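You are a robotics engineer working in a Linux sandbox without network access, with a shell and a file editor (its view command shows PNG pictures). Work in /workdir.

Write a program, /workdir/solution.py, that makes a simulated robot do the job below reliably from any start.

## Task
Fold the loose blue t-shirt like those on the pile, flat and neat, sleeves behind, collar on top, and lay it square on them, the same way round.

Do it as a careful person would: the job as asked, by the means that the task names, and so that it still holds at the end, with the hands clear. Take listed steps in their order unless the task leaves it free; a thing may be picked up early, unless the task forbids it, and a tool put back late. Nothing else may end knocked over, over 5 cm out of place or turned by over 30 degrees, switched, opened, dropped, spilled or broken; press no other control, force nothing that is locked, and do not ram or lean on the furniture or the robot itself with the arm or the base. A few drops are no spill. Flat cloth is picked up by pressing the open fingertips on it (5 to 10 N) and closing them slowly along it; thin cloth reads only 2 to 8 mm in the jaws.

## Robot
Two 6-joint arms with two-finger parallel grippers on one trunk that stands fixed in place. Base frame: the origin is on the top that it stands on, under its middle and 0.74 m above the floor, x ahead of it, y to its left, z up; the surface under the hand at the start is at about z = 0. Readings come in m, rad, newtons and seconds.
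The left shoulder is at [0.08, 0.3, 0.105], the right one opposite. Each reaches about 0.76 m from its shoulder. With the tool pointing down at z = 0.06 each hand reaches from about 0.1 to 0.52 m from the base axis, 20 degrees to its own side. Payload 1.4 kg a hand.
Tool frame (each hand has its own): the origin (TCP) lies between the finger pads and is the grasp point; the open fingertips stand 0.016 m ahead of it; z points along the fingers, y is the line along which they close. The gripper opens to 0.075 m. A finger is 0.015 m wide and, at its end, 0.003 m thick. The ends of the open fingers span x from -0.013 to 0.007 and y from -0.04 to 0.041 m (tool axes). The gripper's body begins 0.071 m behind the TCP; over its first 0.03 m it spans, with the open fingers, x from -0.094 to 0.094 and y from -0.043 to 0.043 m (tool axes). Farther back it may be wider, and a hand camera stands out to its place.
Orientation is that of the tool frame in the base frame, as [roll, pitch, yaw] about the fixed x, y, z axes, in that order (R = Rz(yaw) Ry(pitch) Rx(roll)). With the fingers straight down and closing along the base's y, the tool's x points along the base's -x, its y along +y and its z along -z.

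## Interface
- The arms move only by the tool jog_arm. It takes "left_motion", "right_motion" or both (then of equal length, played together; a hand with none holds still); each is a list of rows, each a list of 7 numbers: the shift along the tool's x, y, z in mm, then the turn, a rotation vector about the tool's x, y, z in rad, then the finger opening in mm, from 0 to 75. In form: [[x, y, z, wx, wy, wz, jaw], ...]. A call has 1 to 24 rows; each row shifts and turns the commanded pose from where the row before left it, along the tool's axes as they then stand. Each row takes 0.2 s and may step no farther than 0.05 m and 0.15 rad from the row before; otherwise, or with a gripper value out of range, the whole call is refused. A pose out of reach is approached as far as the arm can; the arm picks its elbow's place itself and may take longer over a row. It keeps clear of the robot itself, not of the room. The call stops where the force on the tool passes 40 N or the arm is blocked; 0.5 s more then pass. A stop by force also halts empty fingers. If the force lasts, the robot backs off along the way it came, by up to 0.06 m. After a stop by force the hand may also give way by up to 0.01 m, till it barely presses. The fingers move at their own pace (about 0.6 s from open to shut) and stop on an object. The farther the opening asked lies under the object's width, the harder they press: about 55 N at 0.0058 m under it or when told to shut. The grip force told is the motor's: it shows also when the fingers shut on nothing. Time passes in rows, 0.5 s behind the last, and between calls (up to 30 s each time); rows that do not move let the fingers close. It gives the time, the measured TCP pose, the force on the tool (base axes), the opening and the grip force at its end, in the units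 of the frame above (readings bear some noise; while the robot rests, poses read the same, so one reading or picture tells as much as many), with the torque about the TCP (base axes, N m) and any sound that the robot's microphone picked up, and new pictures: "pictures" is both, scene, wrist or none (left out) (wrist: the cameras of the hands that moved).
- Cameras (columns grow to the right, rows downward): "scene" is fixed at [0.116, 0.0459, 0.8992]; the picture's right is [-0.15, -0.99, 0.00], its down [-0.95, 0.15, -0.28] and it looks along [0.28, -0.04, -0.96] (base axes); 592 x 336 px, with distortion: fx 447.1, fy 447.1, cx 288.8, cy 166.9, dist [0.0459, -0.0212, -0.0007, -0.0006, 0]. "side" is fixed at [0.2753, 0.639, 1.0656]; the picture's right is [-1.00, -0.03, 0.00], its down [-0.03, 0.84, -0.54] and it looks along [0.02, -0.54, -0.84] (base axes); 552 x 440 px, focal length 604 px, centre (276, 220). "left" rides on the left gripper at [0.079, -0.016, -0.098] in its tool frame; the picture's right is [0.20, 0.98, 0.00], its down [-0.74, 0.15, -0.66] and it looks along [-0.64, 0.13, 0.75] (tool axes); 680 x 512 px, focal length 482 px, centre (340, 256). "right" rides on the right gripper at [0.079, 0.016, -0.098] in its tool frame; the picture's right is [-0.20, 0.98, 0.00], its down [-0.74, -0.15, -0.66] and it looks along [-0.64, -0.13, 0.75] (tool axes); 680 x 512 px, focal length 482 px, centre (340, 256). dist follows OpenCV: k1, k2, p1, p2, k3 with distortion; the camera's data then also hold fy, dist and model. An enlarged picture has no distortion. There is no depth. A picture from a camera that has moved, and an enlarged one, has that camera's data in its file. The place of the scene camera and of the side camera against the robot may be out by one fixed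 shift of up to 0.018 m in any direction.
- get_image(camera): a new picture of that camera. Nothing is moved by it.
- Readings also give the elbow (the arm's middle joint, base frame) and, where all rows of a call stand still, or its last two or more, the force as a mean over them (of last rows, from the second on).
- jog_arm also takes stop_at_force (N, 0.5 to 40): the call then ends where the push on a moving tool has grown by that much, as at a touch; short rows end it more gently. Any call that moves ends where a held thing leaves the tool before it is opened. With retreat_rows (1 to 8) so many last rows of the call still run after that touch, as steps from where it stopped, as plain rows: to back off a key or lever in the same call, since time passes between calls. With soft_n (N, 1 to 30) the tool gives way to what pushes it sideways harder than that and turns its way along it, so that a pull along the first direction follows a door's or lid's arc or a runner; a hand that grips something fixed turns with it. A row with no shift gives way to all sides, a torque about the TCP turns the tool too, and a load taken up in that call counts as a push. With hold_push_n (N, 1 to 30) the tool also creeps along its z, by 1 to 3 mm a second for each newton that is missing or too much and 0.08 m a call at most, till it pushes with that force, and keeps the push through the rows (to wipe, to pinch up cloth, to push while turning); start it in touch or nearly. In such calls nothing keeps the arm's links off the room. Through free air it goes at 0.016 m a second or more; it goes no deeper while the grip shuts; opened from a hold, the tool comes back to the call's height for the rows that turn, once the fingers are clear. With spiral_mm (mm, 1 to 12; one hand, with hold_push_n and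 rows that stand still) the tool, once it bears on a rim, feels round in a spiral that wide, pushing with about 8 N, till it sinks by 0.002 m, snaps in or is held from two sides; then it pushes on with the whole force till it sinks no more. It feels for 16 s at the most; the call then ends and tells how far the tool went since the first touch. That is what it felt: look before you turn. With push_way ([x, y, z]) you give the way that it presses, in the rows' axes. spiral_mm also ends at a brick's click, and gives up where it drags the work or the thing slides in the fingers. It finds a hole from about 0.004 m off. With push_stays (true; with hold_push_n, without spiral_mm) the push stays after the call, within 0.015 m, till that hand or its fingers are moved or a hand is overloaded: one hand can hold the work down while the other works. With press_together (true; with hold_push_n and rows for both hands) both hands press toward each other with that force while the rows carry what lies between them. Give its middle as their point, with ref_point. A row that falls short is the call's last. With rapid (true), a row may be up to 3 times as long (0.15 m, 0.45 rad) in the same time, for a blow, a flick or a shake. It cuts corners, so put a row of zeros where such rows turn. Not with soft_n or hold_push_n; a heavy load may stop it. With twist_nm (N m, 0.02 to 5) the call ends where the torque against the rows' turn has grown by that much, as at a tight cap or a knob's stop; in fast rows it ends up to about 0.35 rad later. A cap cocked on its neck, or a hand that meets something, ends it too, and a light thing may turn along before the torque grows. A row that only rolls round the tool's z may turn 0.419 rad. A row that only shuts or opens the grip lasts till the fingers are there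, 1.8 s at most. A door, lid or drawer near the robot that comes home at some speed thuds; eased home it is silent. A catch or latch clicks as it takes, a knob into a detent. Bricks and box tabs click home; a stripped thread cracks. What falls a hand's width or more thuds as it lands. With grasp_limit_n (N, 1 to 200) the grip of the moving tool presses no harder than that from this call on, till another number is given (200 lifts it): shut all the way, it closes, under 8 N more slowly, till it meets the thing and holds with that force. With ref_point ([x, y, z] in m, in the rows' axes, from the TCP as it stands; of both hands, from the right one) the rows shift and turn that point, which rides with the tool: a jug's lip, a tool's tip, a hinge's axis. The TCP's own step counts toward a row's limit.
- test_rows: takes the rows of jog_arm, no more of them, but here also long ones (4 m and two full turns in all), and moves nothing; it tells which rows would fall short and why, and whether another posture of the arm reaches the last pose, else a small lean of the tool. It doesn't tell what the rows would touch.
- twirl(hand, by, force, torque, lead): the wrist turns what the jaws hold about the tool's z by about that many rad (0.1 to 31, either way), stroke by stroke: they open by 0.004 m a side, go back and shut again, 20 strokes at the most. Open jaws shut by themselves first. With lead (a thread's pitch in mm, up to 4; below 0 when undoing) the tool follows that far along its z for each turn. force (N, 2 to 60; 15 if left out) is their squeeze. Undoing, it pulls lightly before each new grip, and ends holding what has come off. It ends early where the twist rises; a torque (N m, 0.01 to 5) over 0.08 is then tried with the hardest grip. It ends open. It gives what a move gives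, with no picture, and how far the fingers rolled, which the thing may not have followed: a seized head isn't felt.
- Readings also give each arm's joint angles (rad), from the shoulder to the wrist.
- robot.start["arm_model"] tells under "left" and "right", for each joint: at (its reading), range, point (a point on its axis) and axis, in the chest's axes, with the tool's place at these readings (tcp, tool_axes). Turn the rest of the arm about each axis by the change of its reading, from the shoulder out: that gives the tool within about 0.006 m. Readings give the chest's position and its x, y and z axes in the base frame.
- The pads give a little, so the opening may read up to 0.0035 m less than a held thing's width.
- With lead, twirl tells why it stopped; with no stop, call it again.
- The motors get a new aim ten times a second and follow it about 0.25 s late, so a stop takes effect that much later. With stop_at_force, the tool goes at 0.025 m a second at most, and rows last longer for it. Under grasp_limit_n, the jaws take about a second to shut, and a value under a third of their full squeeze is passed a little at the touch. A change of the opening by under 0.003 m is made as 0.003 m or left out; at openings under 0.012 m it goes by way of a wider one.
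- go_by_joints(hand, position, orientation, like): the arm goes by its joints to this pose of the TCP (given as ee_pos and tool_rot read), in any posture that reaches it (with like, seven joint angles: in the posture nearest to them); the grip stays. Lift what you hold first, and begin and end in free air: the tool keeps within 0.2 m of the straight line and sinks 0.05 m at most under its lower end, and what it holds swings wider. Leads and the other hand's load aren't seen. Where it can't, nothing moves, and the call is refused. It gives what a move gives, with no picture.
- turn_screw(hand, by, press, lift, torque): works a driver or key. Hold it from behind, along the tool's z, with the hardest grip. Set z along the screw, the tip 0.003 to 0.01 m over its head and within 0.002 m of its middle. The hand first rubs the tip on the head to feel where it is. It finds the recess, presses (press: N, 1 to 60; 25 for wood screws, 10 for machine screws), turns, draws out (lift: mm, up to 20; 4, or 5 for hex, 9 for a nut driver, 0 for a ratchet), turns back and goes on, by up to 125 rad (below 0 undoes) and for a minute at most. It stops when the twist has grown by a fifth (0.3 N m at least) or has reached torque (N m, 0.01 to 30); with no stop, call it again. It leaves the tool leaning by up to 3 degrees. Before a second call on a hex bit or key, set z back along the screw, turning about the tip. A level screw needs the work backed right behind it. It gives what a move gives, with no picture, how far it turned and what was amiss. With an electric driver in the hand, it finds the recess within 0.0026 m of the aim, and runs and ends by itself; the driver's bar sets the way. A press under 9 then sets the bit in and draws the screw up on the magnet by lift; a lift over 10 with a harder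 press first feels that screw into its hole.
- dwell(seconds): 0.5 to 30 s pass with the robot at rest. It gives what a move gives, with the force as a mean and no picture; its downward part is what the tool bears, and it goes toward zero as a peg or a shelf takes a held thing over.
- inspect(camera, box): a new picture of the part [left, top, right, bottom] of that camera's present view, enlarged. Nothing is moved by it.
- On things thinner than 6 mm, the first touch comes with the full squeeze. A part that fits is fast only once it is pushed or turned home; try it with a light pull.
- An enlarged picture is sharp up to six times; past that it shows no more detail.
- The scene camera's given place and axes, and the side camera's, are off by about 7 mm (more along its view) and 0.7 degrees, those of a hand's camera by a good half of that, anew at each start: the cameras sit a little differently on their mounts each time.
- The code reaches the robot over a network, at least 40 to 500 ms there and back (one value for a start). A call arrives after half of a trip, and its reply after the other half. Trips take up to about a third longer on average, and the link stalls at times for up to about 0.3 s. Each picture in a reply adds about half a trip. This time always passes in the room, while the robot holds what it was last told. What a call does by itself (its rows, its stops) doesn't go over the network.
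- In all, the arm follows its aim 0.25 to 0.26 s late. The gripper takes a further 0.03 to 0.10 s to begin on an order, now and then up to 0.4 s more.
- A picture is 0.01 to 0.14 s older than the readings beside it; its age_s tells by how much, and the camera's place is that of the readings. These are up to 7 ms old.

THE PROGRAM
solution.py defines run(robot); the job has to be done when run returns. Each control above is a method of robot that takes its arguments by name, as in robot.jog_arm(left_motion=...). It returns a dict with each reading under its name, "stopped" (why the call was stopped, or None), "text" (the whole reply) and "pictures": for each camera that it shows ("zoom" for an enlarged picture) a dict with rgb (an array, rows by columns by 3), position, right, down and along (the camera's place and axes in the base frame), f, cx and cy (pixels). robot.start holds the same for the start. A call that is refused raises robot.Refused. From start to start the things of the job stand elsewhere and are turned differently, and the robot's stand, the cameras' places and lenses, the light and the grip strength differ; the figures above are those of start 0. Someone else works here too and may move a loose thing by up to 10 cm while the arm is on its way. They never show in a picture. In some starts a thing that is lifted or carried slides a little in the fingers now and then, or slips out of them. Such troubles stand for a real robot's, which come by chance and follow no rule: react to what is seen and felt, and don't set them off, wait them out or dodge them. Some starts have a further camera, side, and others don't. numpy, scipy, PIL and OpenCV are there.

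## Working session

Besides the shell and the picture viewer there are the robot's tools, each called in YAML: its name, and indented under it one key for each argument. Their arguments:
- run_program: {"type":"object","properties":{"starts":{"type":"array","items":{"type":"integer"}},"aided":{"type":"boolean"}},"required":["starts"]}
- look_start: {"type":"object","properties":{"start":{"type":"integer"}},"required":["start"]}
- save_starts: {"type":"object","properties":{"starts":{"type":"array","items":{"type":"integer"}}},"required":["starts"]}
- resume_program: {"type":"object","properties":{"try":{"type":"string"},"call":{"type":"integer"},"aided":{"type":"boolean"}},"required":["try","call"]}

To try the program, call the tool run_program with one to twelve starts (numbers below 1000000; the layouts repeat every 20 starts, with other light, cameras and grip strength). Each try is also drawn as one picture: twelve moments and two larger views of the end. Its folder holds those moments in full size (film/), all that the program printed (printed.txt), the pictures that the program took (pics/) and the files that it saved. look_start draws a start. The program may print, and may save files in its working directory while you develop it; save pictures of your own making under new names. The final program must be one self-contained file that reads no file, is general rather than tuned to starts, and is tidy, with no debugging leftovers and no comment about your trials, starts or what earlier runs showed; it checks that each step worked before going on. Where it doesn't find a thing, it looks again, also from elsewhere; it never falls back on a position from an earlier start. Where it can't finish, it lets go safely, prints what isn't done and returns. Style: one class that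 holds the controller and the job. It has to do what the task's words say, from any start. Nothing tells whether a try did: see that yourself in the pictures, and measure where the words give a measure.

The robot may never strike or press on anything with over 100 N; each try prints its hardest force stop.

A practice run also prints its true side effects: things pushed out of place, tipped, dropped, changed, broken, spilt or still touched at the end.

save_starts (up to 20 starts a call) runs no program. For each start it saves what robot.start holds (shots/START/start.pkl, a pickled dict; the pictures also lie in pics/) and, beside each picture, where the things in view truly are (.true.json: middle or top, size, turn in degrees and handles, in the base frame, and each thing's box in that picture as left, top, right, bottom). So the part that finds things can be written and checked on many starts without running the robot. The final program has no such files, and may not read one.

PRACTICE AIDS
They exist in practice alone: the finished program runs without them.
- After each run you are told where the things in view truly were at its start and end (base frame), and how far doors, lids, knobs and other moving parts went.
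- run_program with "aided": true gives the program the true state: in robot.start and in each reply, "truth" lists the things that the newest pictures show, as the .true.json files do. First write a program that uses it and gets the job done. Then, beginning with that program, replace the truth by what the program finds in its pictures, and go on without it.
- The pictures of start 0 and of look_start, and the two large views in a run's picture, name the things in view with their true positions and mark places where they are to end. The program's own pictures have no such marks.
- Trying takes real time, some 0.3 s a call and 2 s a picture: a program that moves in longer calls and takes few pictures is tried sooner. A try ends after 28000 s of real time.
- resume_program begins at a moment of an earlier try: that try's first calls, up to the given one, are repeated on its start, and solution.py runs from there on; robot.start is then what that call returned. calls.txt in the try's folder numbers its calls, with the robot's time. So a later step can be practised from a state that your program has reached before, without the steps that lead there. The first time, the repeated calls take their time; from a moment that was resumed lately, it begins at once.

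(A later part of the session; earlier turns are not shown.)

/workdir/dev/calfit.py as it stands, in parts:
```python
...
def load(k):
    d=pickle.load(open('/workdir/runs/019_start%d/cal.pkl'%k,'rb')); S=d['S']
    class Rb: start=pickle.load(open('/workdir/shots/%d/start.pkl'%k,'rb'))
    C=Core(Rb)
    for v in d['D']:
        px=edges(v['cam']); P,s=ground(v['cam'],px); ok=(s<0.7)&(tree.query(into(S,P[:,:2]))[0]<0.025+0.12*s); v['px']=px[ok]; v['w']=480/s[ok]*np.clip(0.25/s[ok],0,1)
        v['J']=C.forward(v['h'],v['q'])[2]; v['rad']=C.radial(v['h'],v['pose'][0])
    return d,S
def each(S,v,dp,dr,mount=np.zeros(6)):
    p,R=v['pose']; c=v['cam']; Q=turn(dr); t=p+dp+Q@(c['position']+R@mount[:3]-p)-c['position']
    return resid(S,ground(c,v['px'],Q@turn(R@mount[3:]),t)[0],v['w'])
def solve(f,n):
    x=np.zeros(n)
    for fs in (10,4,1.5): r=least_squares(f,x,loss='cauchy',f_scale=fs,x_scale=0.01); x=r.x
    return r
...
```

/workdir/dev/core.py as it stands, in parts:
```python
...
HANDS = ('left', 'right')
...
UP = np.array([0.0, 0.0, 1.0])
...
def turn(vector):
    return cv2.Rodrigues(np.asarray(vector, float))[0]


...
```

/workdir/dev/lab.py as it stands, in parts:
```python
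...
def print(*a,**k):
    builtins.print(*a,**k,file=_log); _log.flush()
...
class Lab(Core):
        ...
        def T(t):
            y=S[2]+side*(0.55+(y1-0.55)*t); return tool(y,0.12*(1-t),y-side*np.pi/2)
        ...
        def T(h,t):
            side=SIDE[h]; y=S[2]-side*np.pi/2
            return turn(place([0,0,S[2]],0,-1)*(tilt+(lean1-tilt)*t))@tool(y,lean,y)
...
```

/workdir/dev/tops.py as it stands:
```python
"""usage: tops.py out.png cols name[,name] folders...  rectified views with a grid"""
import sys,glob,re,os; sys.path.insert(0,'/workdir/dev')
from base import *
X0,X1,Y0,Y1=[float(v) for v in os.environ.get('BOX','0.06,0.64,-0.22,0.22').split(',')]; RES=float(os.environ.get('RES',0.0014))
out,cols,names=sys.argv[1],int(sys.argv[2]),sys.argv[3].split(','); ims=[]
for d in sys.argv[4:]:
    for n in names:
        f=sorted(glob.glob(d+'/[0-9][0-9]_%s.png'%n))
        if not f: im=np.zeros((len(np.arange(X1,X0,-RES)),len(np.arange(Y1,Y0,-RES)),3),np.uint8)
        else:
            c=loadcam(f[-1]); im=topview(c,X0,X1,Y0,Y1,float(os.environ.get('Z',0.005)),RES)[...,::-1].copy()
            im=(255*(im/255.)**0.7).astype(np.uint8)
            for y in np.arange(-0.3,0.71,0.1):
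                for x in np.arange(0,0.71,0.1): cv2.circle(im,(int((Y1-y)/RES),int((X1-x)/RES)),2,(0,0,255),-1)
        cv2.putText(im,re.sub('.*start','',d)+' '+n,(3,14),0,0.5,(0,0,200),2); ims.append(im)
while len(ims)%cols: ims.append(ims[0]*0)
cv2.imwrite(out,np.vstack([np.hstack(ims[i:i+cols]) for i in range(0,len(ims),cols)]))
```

```bash
cd /workdir; grep -l hold_push dev/*.py; ls runs | sed 's/_start.*//' | uniq -c | tr '\n' ' '; ls runs/018_start5; BOX=0.06,0.62,-0.16,0.2 RES=0.0013 python3 dev/tops.py tmp/a.png 6 sides,half runs/018_start{1,2,3,4,5,8}; cat runs/018_start5/log.txt | cut -c1-220 | tail -45
```

```text
dev/cloth.py
dev/e2.py
dev/e4.py
dev/mot.py
      1 002       1 003       1 004       1 005       3 006       3 007       5 008       4 009      12 010      12 011      12 012      12 013       1 014       1 015      12 016       1 017      12 018       6 019 00_flat.json
00_flat.png
01_sides.json
01_sides.png
02_press_right.json
02_press_right.png
03_press_left.json
03_press_left.png
04_close_right.json
04_close_right.png
05_close_left.json
05_close_left.png
06_arc_right.json
06_arc_right.png
07_arc_left.json
07_arc_left.png
08_half.json
08_half.png
09_spun.json
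09_spun.png
calls.txt
film
film.png
log.txt
pics
printed.txt
solution.py
    r p[ 437.5 -208.1   17.5] err[-2.8 -1.8  2.6] rot[ 0.   0.4 -0.2] F[-6.9, -1.8, 2.3] w2.7 g7
arc rt186 t45.3 
    r p[451.2  57.7  48.1] err[ 1.9 -1.9 10.1] rot[  9.5 -11.3  -1.7] F[0.1, -0.1, 1.8] w2.7 g8
off rt202 t48.4 
    r p[447.8  85.3 100.1] err[-1.2  0.7 -7.9] rot[ 16.3 -16.   -3.2] F[4.6, 2.2, -1.3] w29.6 g0
park rt204 t51.5 
    r p[ 300.3 -300.9  121.9] err[ 0.3 -0.9  1.9] rot[-0.6  0.1 -0.6] F[2.8, 0.4, 2.1] w43.7 g0
sides {'name': 'blue t-shirt', 'centre': [0.345, 0.024, 0.008], 'corners': [[0.535, -0.066, 0.007], [0.534, 0.115, 0.008], [0.115, 0.103, 0.009], [0.115, -0.061, 0.005]], 'top_z': 0.027, 'own_corners': [[0.122, -0.049, 0
W [(83, -82), (83, -84), (83, -84), (89, -86), (92, -90)] u 0 448
over rt208 t56.8 
    l p[550.9 100.   73.6] err[11.4 -7.5  5.7] rot[-1.  -3.4  0.2] F[-5.9, -0.1, -2.6] w39.4 g0
    r p[537.3 -55.9  62.4] err[-3.2  1.2 -5.3] rot[-0.4  1.3  0.6] F[5.4, 2.0, 0.6] w39.8 g0
near rt210 t57.9 
    l p[548.6  99.2  44.1] err[ 8.4 -8.1  9.9] rot[-1.6 -4.6 -0.3] F[-5.5, 0.0, -0.6] w39.4 g0
    r p[543.6 -53.1  47.3] err[ 1.9  3.6 13.1] rot[ 2.9 -5.9 -1.2] F[-1.6, -1.7, 1.7] w39.8 g0
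feel l16/26/-1 r16/29/2 l7/18/-3 r7/23/2 l-2/5/6 r-2/5/-1 l-11/-5/5 r-11/4/1 l-20/3/8 r-20/4/4 l-20/3/9 r-29/2/8
press rt246 t63.9 
    l p[554.7  95.7  37.6] err[ 14.5 -11.6  16.4] rot[-2.8 -5.2 -0.7] F[-9.8, 3.9, 4.3] w39.4 g0
    r p[545.1 -51.3  21.4] err[3.4 5.4 1.1] rot[ 3.  -4.2 -1. ] F[3.5, 0.3, 2.5] w39.8 g0
close rt266 t66.6 
    l p[529.9  99.7  21.8] err[ 9.7 -7.5  2.2] rot[-2.1 -2.1  0.1] F[10.6, -2.2, 7.6] w0.0 g41
    r p[525.3 -53.1  20.8] err[3.5 3.8 2.1] rot[ 1.2 -0.6 -0. ] F[-3.1, -1.1, 4.0] w0.0 g41
arc rt286 t73.5 
    l p[198.9 112.3  38.9] err[-3.8  4.1 -3.2] rot[0.9 0.9 0.8] F[-1.4, -0.7, 2.5] w0.0 g41
    r p[200.8 -68.9  39.9] err[-3.5 -5.1 -2.2] rot[-1.2  0.9 -0.5] F[-1.4, 0.0, 1.5] w0.0 g41
off rt289 t76.2 
    l p[187.8 104.7 104.2] err[ 2.1 -3.3  2.1] rot[-0.7 -0.9  0.4] F[1.5, 0.6, -3.5] w30.0 g0
    r p[191.9 -60.3 105.5] err[4.6 3.7 3.4] rot[ 0.9 -0.8 -0.2] F[0.4, -0.6, -4.5] w30.0 g0
park rt292 t81.2 
    l p[217.5 469.2 130.1] err[-2.5 -0.8  0.1] rot[0.1 0.2 0.2] F[-3.1, -3.2, -2.6] w44.1 g0
    r p[ 300.1 -300.8  120.4] err[ 0.1 -0.8  0.4] rot[-0.6  0.2 -0.2] F[-4.2, -0.3, -2.9] w44.1 g0
half {'name': 'blue t-shirt', 'centre': [0.386, 0.024, 0.008], 'corners': [[0.576, -0.068, 0.006], [0.575, 0.115, 0.003], [0.155, 0.104, 0.01], [0.154, -0.059, 0.004]], 'top_z': 0.027, 'own_corners': [[0.162, -0.046, 0.0
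W [(84, -81), (85, -83), (85, -84)] u 44 493
over rt298 t88.7 
    l p[270.2  18.5  82.8] err[ 0.3 -4.3  2.8] rot[-0.7 -0.9 -0.1] F[-2.8, 3.3, -1.8] w74.9 g0
near rt300 t90.0 
    l p[267.3  22.5  39.4] err[-2.6 -0.3  1.4] rot[ 0.1 -0.3 -0.8] F[0.4, -0.7, 3.4] w74.9 g0
feel l22/23/3 l17/18/2 l12/14/3 l7/10/3 l3/6/4 l-2/5/7
spin rt392 t102.7 
    l p[416.2 148.5  20.2] err[-3.8 -1.5 -1.1] rot[-0.2  0.8 -1.7] F[5.9, -3.4, 3.1] w74.9 g0
up rt400 t104.2 
    l p[423.9 148.5  88.1] err[ 3.9 -1.5 -3.2] rot[ 0.1 -0.3  0.3] F[0.9, -0.4, -2.9] w74.9 g0
park rt406 t107.1 
    l p[216.7 472.5 130.1] err[-3.3  2.5  0.1] rot[0.8 0.8 1.5] F[2.2, 3.4, 3.2] w44.1 g0
spun {'name': 'blue t-shirt', 'centre': [0.422, 0.088, 0.008], 'corners': [[0.619, 0.007, 0.006], [0.603, 0.178, 0.005], [0.201, 0.111, 0.012], [0.2, -0.017, 0.014]], 'top_z': 0.03, 'own_corners': [[0.206, -0.001, 0.006]
```

View /workdir/tmp/a.png

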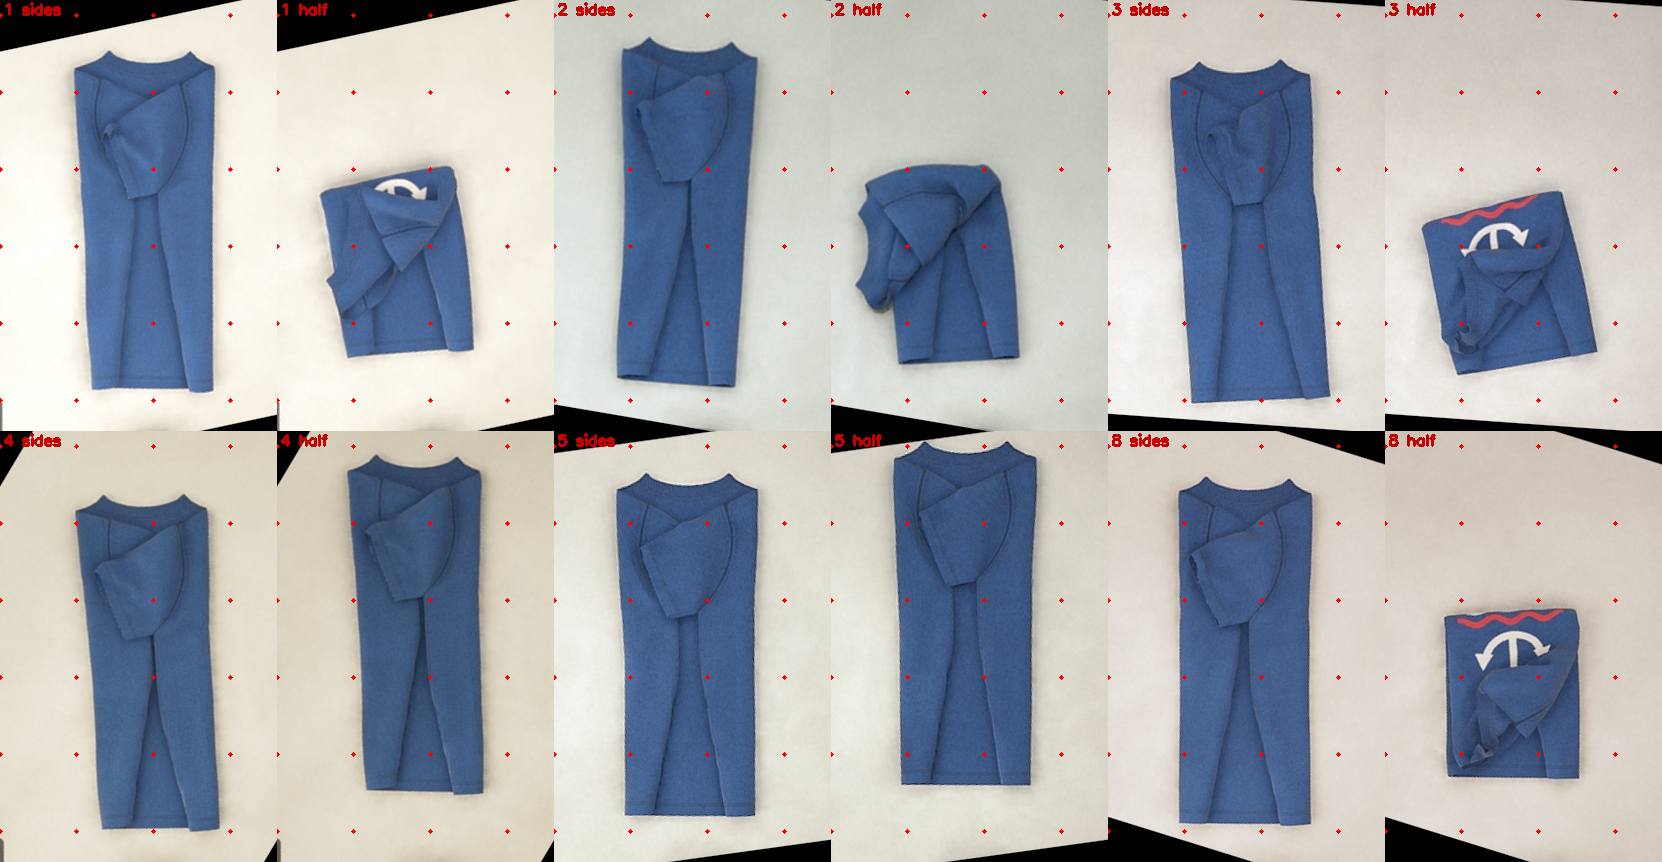

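```bash
cd /workdir; cat > dev/calfit2.py <<'EOF'
import sys; sys.path.insert(0,'/workdir/dev')
from calfit import *
for k in map(int,sys.argv[1:]):
    d,S=load(k)
    for h in HANDS:
        V=[v for v in d['D'] if v['h']==h]; print('start',k,h)
        for v in V:
            r=solve(lambda x:np.r_[each(S,v,x[:3],x[3:]),x[:3]*20,x[3:]*3],6); x=r.x
            J=r.jac; sd=np.sqrt(np.diag(np.linalg.inv(J.T@J)))*3
            R=v['pose'][1]; Z=turn(-v['rad']*UP)
            print(' n%3d res%.1f'%(len(v['px']),np.median(abs(r.fun))),'dp',x[:3]*1000,'dr',np.degrees(x[3:]),'sd %.1f %.1f'%(sd[:3].max()*1000,np.degrees(sd[3:].max())),'tool',np.degrees(R.T@x[3:]),'arm',np.degrees(Z@x[3:]),'q',np.round(v['q'],1))
EOF
python3 dev/calfit2.py 0 4
```

```text
start 0 left
 n143 res0.5 dp [-1.3  8.8  3.9] dr [1.1 2.6 3.4] sd 2.2 0.8 tool [ 0.6  2.6 -3.6] arm [0.7 2.8 3.4] q [ 0.2  0.3  1.5  1.3  1.5 -0.6]
 n178 res0.6 dp [-3.8  6.3 -0.9] dr [1.4 1.9 3.8] sd 1.6 0.4 tool [ 1.1  1.8 -4. ] arm [1.2 2.1 3.8] q [ 0.1  0.4  1.3  1.3  1.4 -1.4]
 n119 res0.5 dp [-3.9  7.1  1. ] dr [2.3 3.3 4. ] sd 8.3 0.8 tool [ 1.2  2.4 -5. ] arm [1.6 3.7 4. ] q [ 0.1  0.7  1.   1.4  1.1 -1.4]
 n202 res0.8 dp [-2.4 11.8 -4. ] dr [0.7 3.1 3.6] sd 2.0 0.5 tool [ 2.8 -0.2 -3.9] arm [0.3 3.2 3.6] q [ 0.2  0.5  1.3  1.2  1.5 -1.9]
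 n138 res0.5 dp [1.7 6.7 1.2] dr [1.6 1.5 2.9] sd 4.3 1.7 tool [-2.   1.5 -2.6] arm [1.  2.  2.9] q [0.4 0.5 1.2 1.3 1.6 0.3]
 n133 res0.5 dp [-0.2  3.9 -4.6] dr [2.7 0.2 2.5] sd 3.3 1.1 tool [-2.7 -1.2 -2.3] arm [2.6 0.9 2.5] q [0.2 0.4 1.5 1.2 1.6 0.7]
 n124 res0.4 dp [2.2 6.6 0.4] dr [2.3 1.1 3.7] sd 4.3 0.9 tool [-2.7  1.1 -3.5] arm [1.5 2.1 3.7] q [0.5 0.2 1.5 1.3 1.6 0.5]
 n220 res0.4 dp [ 0.5 11.3  1.1] dr [3.4 0.3 4.1] sd 1.2 0.3 tool [-2.3  2.7 -3.9] arm [2.3 2.5 4.1] q [ 0.8 -0.2  2.   1.2  1.6 -0.1]
 n173 res0.3 dp [-1.  11.9  1.2] dr [2.5 0.9 4. ] sd 1.2 0.3 tool [ 0.4  2.5 -4. ] arm [2.  1.7 4. ] q [ 0.5 -0.4  2.1  1.4  1.5 -1. ]
 n125 res0.4 dp [-4.5  2.9  3.4] dr [1.4 1.9 3.1] sd 3.9 1.0 tool [-0.6  2.4 -3. ] arm [1.3 2.  3.1] q [ 0.1  0.   1.7  1.3  1.5 -0.4]
start 0 right
 n134 res0.5 dp [  1.3 -14.6  -5.5] dr [-1.6  6.3 -0. ] sd 3.0 1.2 tool [-3.3  5.5  0.6] arm [ 1.   6.4 -0. ] q [ 0.4  0.5  1.2  1.3  1.5 -0.4]
 n158 res0.4 dp [ -1.2 -10.7 -11.4] dr [-2.   5.3 -0.5] sd 1.8 0.5 tool [-5.   2.2  1.4] arm [ 0.1  5.6 -0.5] q [ 0.4  0.6  0.9  1.4  1.4 -1.1]
 n104 res0.4 dp [ -2.1  -4.9 -16.7] dr [-2.3  6.7 -0.4] sd 13.3 1.1 tool [-5.9  2.3  3.3] arm [ 0.8  7.1 -0.4] q [ 0.4  0.8  0.8  1.3  1.2 -1.2]
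 n180 res0.6 dp [ -1.3 -16.3 -18.7] dr [-1.4  6.3 -0.9] sd 1.5 0.5 tool [-6.  -1.7  1.6] arm [ 1.1  6.3 -0.9] q [ 0.5  0.7  1.   1.3  1.5 -1.6]
 n118 res0.5 dp [  5.  -42.2 -17.1] dr [3.7 5.7 5.9] sd 12.4 2.9 tool [-5.2  6.2 -4. ] arm [6.2 2.7 5.9] q [0.6 0.8 0.7 1.4 1.7 0.6]
 n131 res0.5 dp [  0.1 -10.2 -11.9] dr [-2.7  4.2  0.6] sd 3.1 1.1 tool [ 4.3  2.5 -0.8] arm [-0.4  5.   0.6] q [0.4 0.6 1.2 1.3 1.6 0.9]
 n103 res0.3 dp [ 12.1 -13.7  -1.8] dr [-3.4  8.2 -1.6] sd 44.9 12.9 tool [3.5 8.2 1.2] arm [ 2.9  8.4 -1.6] q [0.7 0.5 1.2 1.4 1.6 0.7]
 n148 res0.4 dp [  5.5 -35.2  -5.4] dr [-0.1  4.3 -0.7] sd 2.2 0.8 tool [-3.3  2.8  1. ] arm [ 3.5  2.5 -0.7] q [0.9 0.1 1.7 1.2 1.6 0.1]
 n 72 res0.2 dp [ -58.6  116.  -161.3] dr [16.6  4.9  0. ] sd 53.3 5.8 tool [ -5.3 -16.5   0.3] arm [15.6 -7.5  0. ] q [ 0.8 -0.2  2.   1.3  1.5 -0.7]
 n135 res0.3 dp [ 0.3 -9.6 -2.6] dr [-1.   6.5  0.5] sd 4.0 0.9 tool [-2.3  6.1 -0.3] arm [1.2 6.4 0.5] q [ 0.4  0.2  1.5  1.3  1.6 -0.2]
start 4 left
 n135 res0.6 dp [-0.4 -2.2  0.4] dr [-3.3 -0.3  1.2] sd 1.7 0.3 tool [ 1.8 -2.6 -1.5] arm [-2.6 -2.   1.2] q [ 0.6  0.1  1.7  1.2  1.5 -0.2]
 n155 res0.5 dp [-2.5 -5.2 -2.7] dr [-3.5 -0.5  1.7] sd 1.0 0.3 tool [-0.8 -3.3 -1.8] arm [-2.9 -1.9  1.7] q [ 0.5  0.2  1.6  1.2  1.4 -1.1]
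 n115 res0.8 dp [-8.9  4.4 13.1] dr [-1.1 -0.4  2.4] sd 8.6 0.8 tool [-1.4 -1.1 -2. ] arm [-0.9 -0.8  2.4] q [ 0.4  0.4  1.4  1.1  1.1 -1.2]
 n201 res0.6 dp [-5.6 -2.7 -2.7] dr [-3.8 -0.7  1.9] sd 1.2 0.2 tool [-2.6 -2.6 -2.3] arm [-3.3 -2.1  1.9] q [ 0.5  0.3  1.6  1.1  1.5 -1.6]
 n126 res0.5 dp [  1.1 -13.6  10.8] dr [-1.1  2.1  3.7] sd 11.8 3.0 tool [ 0.5  2.  -3.8] arm [-2.1  0.9  3.7] q [0.6 0.5 1.2 1.3 1.7 0.6]
 n110 res0.7 dp [-0.6 -0.7  1.5] dr [-2.9 -0.4  1. ] sd 2.9 1.0 tool [ 2.7  0.9 -1.3] arm [-2.1 -2.   1. ] q [0.5 0.2 1.7 1.2 1.6 1. ]
 n151 res0.3 dp [-3.  -4.   1.5] dr [-3.2  0.2  1.5] sd 2.6 0.5 tool [ 3.   0.2 -1.8] arm [-2.1 -2.4  1.5] q [0.9 0.3 1.4 1.4 1.6 0.8]
 n133 res0.6 dp [-8.8 -8.1 -0.2] dr [-2.   0.7  2.5] sd 4.9 0.5 tool [ 1.6 -1.1 -2.6] arm [-1.6 -1.4  2.5] q [1.1 0.3 1.5 1.2 1.6 0.2]
 n167 res0.4 dp [-5.  -6.7 -3.8] dr [-2.8  1.   1.5] sd 0.9 0.2 tool [ 0.9 -2.8 -1.6] arm [-2.4 -1.7  1.5] q [ 1.   0.   1.8  1.2  1.5 -0.5]
 n150 res0.6 dp [-3.6 -6.  -0.9] dr [-3.4 -0.6  1. ] sd 3.8 0.8 tool [ 2.5 -2.1 -1.3] arm [-2.4 -2.5  1. ] q [ 0.6 -0.2  1.9  1.3  1.6  0.1]
start 4 right
 n 81 res0.4 dp [-0.2 -4.2 -5.6] dr [-2.9 -3.1 -1.1] sd 5.0 2.3 tool [ 4.4 -0.1  0.4] arm [-3.4 -2.5 -1.1] q [ 0.2  0.4  1.3  1.3  1.5 -0.6]
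 n 76 res0.5 dp [ -0.2 -14.3 -29.2] dr [ 3.5 -7.2  0.5] sd 45.4 7.2 tool [ 6.9 -3.7 -1.6] arm [ 2.1 -7.7  0.5] q [ 0.2  0.6  1.1  1.4  1.4 -1.3]
 n 50 res0.3 dp [  7.7  -2.8 -14.5] dr [ 0.7 -0.9 -0.4] sd 42.4 13.6 tool [ 1.  -0.8 -0. ] arm [ 0.4 -1.1 -0.4] q [ 0.2  0.7  1.   1.4  1.1 -1.3]
 n 90 res0.9 dp [ 5.5  0.9 -1.3] dr [-1.  -0.7 -0.4] sd 2.1 0.8 tool [0.1 1.2 0.2] arm [-1.1 -0.4 -0.4] q [ 0.3  0.5  1.2  1.3  1.5 -1.8]
 n126 res0.5 dp [ 6.5 -2.9 -0.8] dr [-2.9  1.2 -0.9] sd 4.9 1.5 tool [3.  1.2 0.4] arm [-2.2  2.3 -0.9] q [0.4 0.5 1.1 1.3 1.6 0.4]
 n151 res0.5 dp [ -5.4  -8.7 -11.4] dr [-2.3 -2.8  1.4] sd 3.6 1.2 tool [ 0.6 -3.5 -1.6] arm [-3.  -2.   1.4] q [0.2 0.4 1.4 1.2 1.6 0.7]
 n117 res0.3 dp [ 3.6 -8.6 -4.9] dr [-1.9 -0.7 -0.6] sd 9.0 2.4 tool [ 2.  -0.7  0.5] arm [-2.   0.3 -0.6] q [0.4 0.2 1.6 1.3 1.6 0.4]
 n102 res0.2 dp [ 3.2 -9.  -8.1] dr [-2.  -2.4 -0.8] sd 7.9 1.4 tool [3.2 0.  0.5] arm [-3.  -1.2 -0.8] q [ 0.5 -0.3  2.1  1.3  1.5 -0.3]
 n155 res0.3 dp [ 9.1 -5.3 -2.4] dr [-1.4 -0.2 -0.1] sd 2.4 0.6 tool [0.2 1.4 0.1] arm [-1.4 -0.  -0.1] q [ 0.3 -0.3  2.1  1.3  1.5 -1.3]
 n 88 res0.3 dp [-1.5 -5.5 -1.6] dr [-2.4 -1.1  0.1] sd 7.6 1.9 tool [ 2.6  0.3 -0.4] arm [-2.5 -0.9  0.1] q [ 0.1  0.2  1.5  1.3  1.5 -0.4]
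```

```bash
cd /workdir; cat > dev/calfit3.py <<'EOF'
import sys; sys.path.insert(0,'/workdir/dev')
from calfit import *
import os
def pv(k):
    f='/workdir/tmp/pv%d.pkl'%k
    if os.path.exists(f): return pickle.load(open(f,'rb'))
    d,S=load(k); out=[]
    for v in d['D']:
        r=solve(lambda x:np.r_[each(S,v,x[:3],x[3:]),x[:3]*150,x[3:]*20],6)
        J=r.jac[:-6]; L=J.T@J/9
        out.append(dict(h=v['h'],x=r.x,L=L,J=v['J'],q=v['q'],lag=v['lag'],pose=v['pose'],cam=v['cam']['position'],res=np.median(abs(r.fun)),rad=v['rad']))
    pickle.dump(out,open(f,'wb')); return out
def sk(a): return np.array([[0,-a[2],a[1]],[a[2],0,-a[0]],[-a[1],a[0],0]])
def H(v,P):
    p,R=v['pose']; J=v['J']; Z=turn(v['rad']*UP); I=np.eye(3); O=np.zeros((3,3))
    mount=np.block([[R,sk(v['cam']-p)@R],[O,R]])
    sg=np.clip(v['lag']/0.007,-1,1)
    cols=[J*P['dq'],np.r_[I,O]*P['shift'],np.r_[Z,O]*P['ashift'],np.r_[R,O]*P['tshift'],np.r_[O,I]*P['rot'],np.r_[O,Z]*P['arot'],np.r_[O,R]*P['trot'],J*sg*P['play'],J*(v['q']-[0.5,0.3,1.5,1.3,1.5,-0.5])*P['gain'],mount*np.r_[[0.003]*3,[0.006]*3]]
    return np.hstack(cols)
D=[[v for v in pv(k) if v['h']==h and v['res']<1] for k in (0,1,2,4,6,7) for h in HANDS]
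names=['dq','shift','ashift','tshift','rot','arot','trot','play','gain','np','nr']
def nll(z,ret=False):
    P=dict(zip(names,np.exp(z))); s=0
    for V in D:
        A=np.vstack([H(v,P) for v in V]); y=np.concatenate([v['x'] for v in V]); C=A@A.T
        for i,v in enumerate(V): C[6*i:6*i+6,6*i:6*i+6]+=np.linalg.inv(v['L']+np.eye(6)*10)+np.diag([P['np']**2]*3+[P['nr']**2]*3)
        s+=y@np.linalg.solve(C,y)/2+np.linalg.slogdet(C)[1]/2
    return s
from scipy.optimize import minimize
r=minimize(nll,np.log([.02,.005,.003,.002,.01,.01,.01,.004,.005,.002,.005]),method='L-BFGS-B',options=dict(maxiter=40))
print(r.fun,{n:round(float(np.exp(z)),4) for n,z in zip(names,r.x)})
for i,n in enumerate(names):
    z=r.x.copy(); z[i]=-12; print(n,round(nll(z)-r.fun,1),end='; ')
EOF
time python3 dev/calfit3.py
```

```text
-3215.599228531013 {'dq': 0.0253, 'shift': 0.0084, 'ashift': 0.0001, 'tshift': 0.0003, 'rot': 0.0004, 'arot': 0.0012, 'trot': 0.0001, 'play': 0.0041, 'gain': 0.0064, 'np': 0.0008, 'nr': 0.0055}
dq 1757.7; shift 376.5; ashift -0.0; tshift -0.0; rot 0.0; arot 0.0; trot -0.0; play 112.2; gain 19.5; np 24.6; nr 182.6; 
real	0m16.377s
user	0m17.803s
sys	0m0.611s
```

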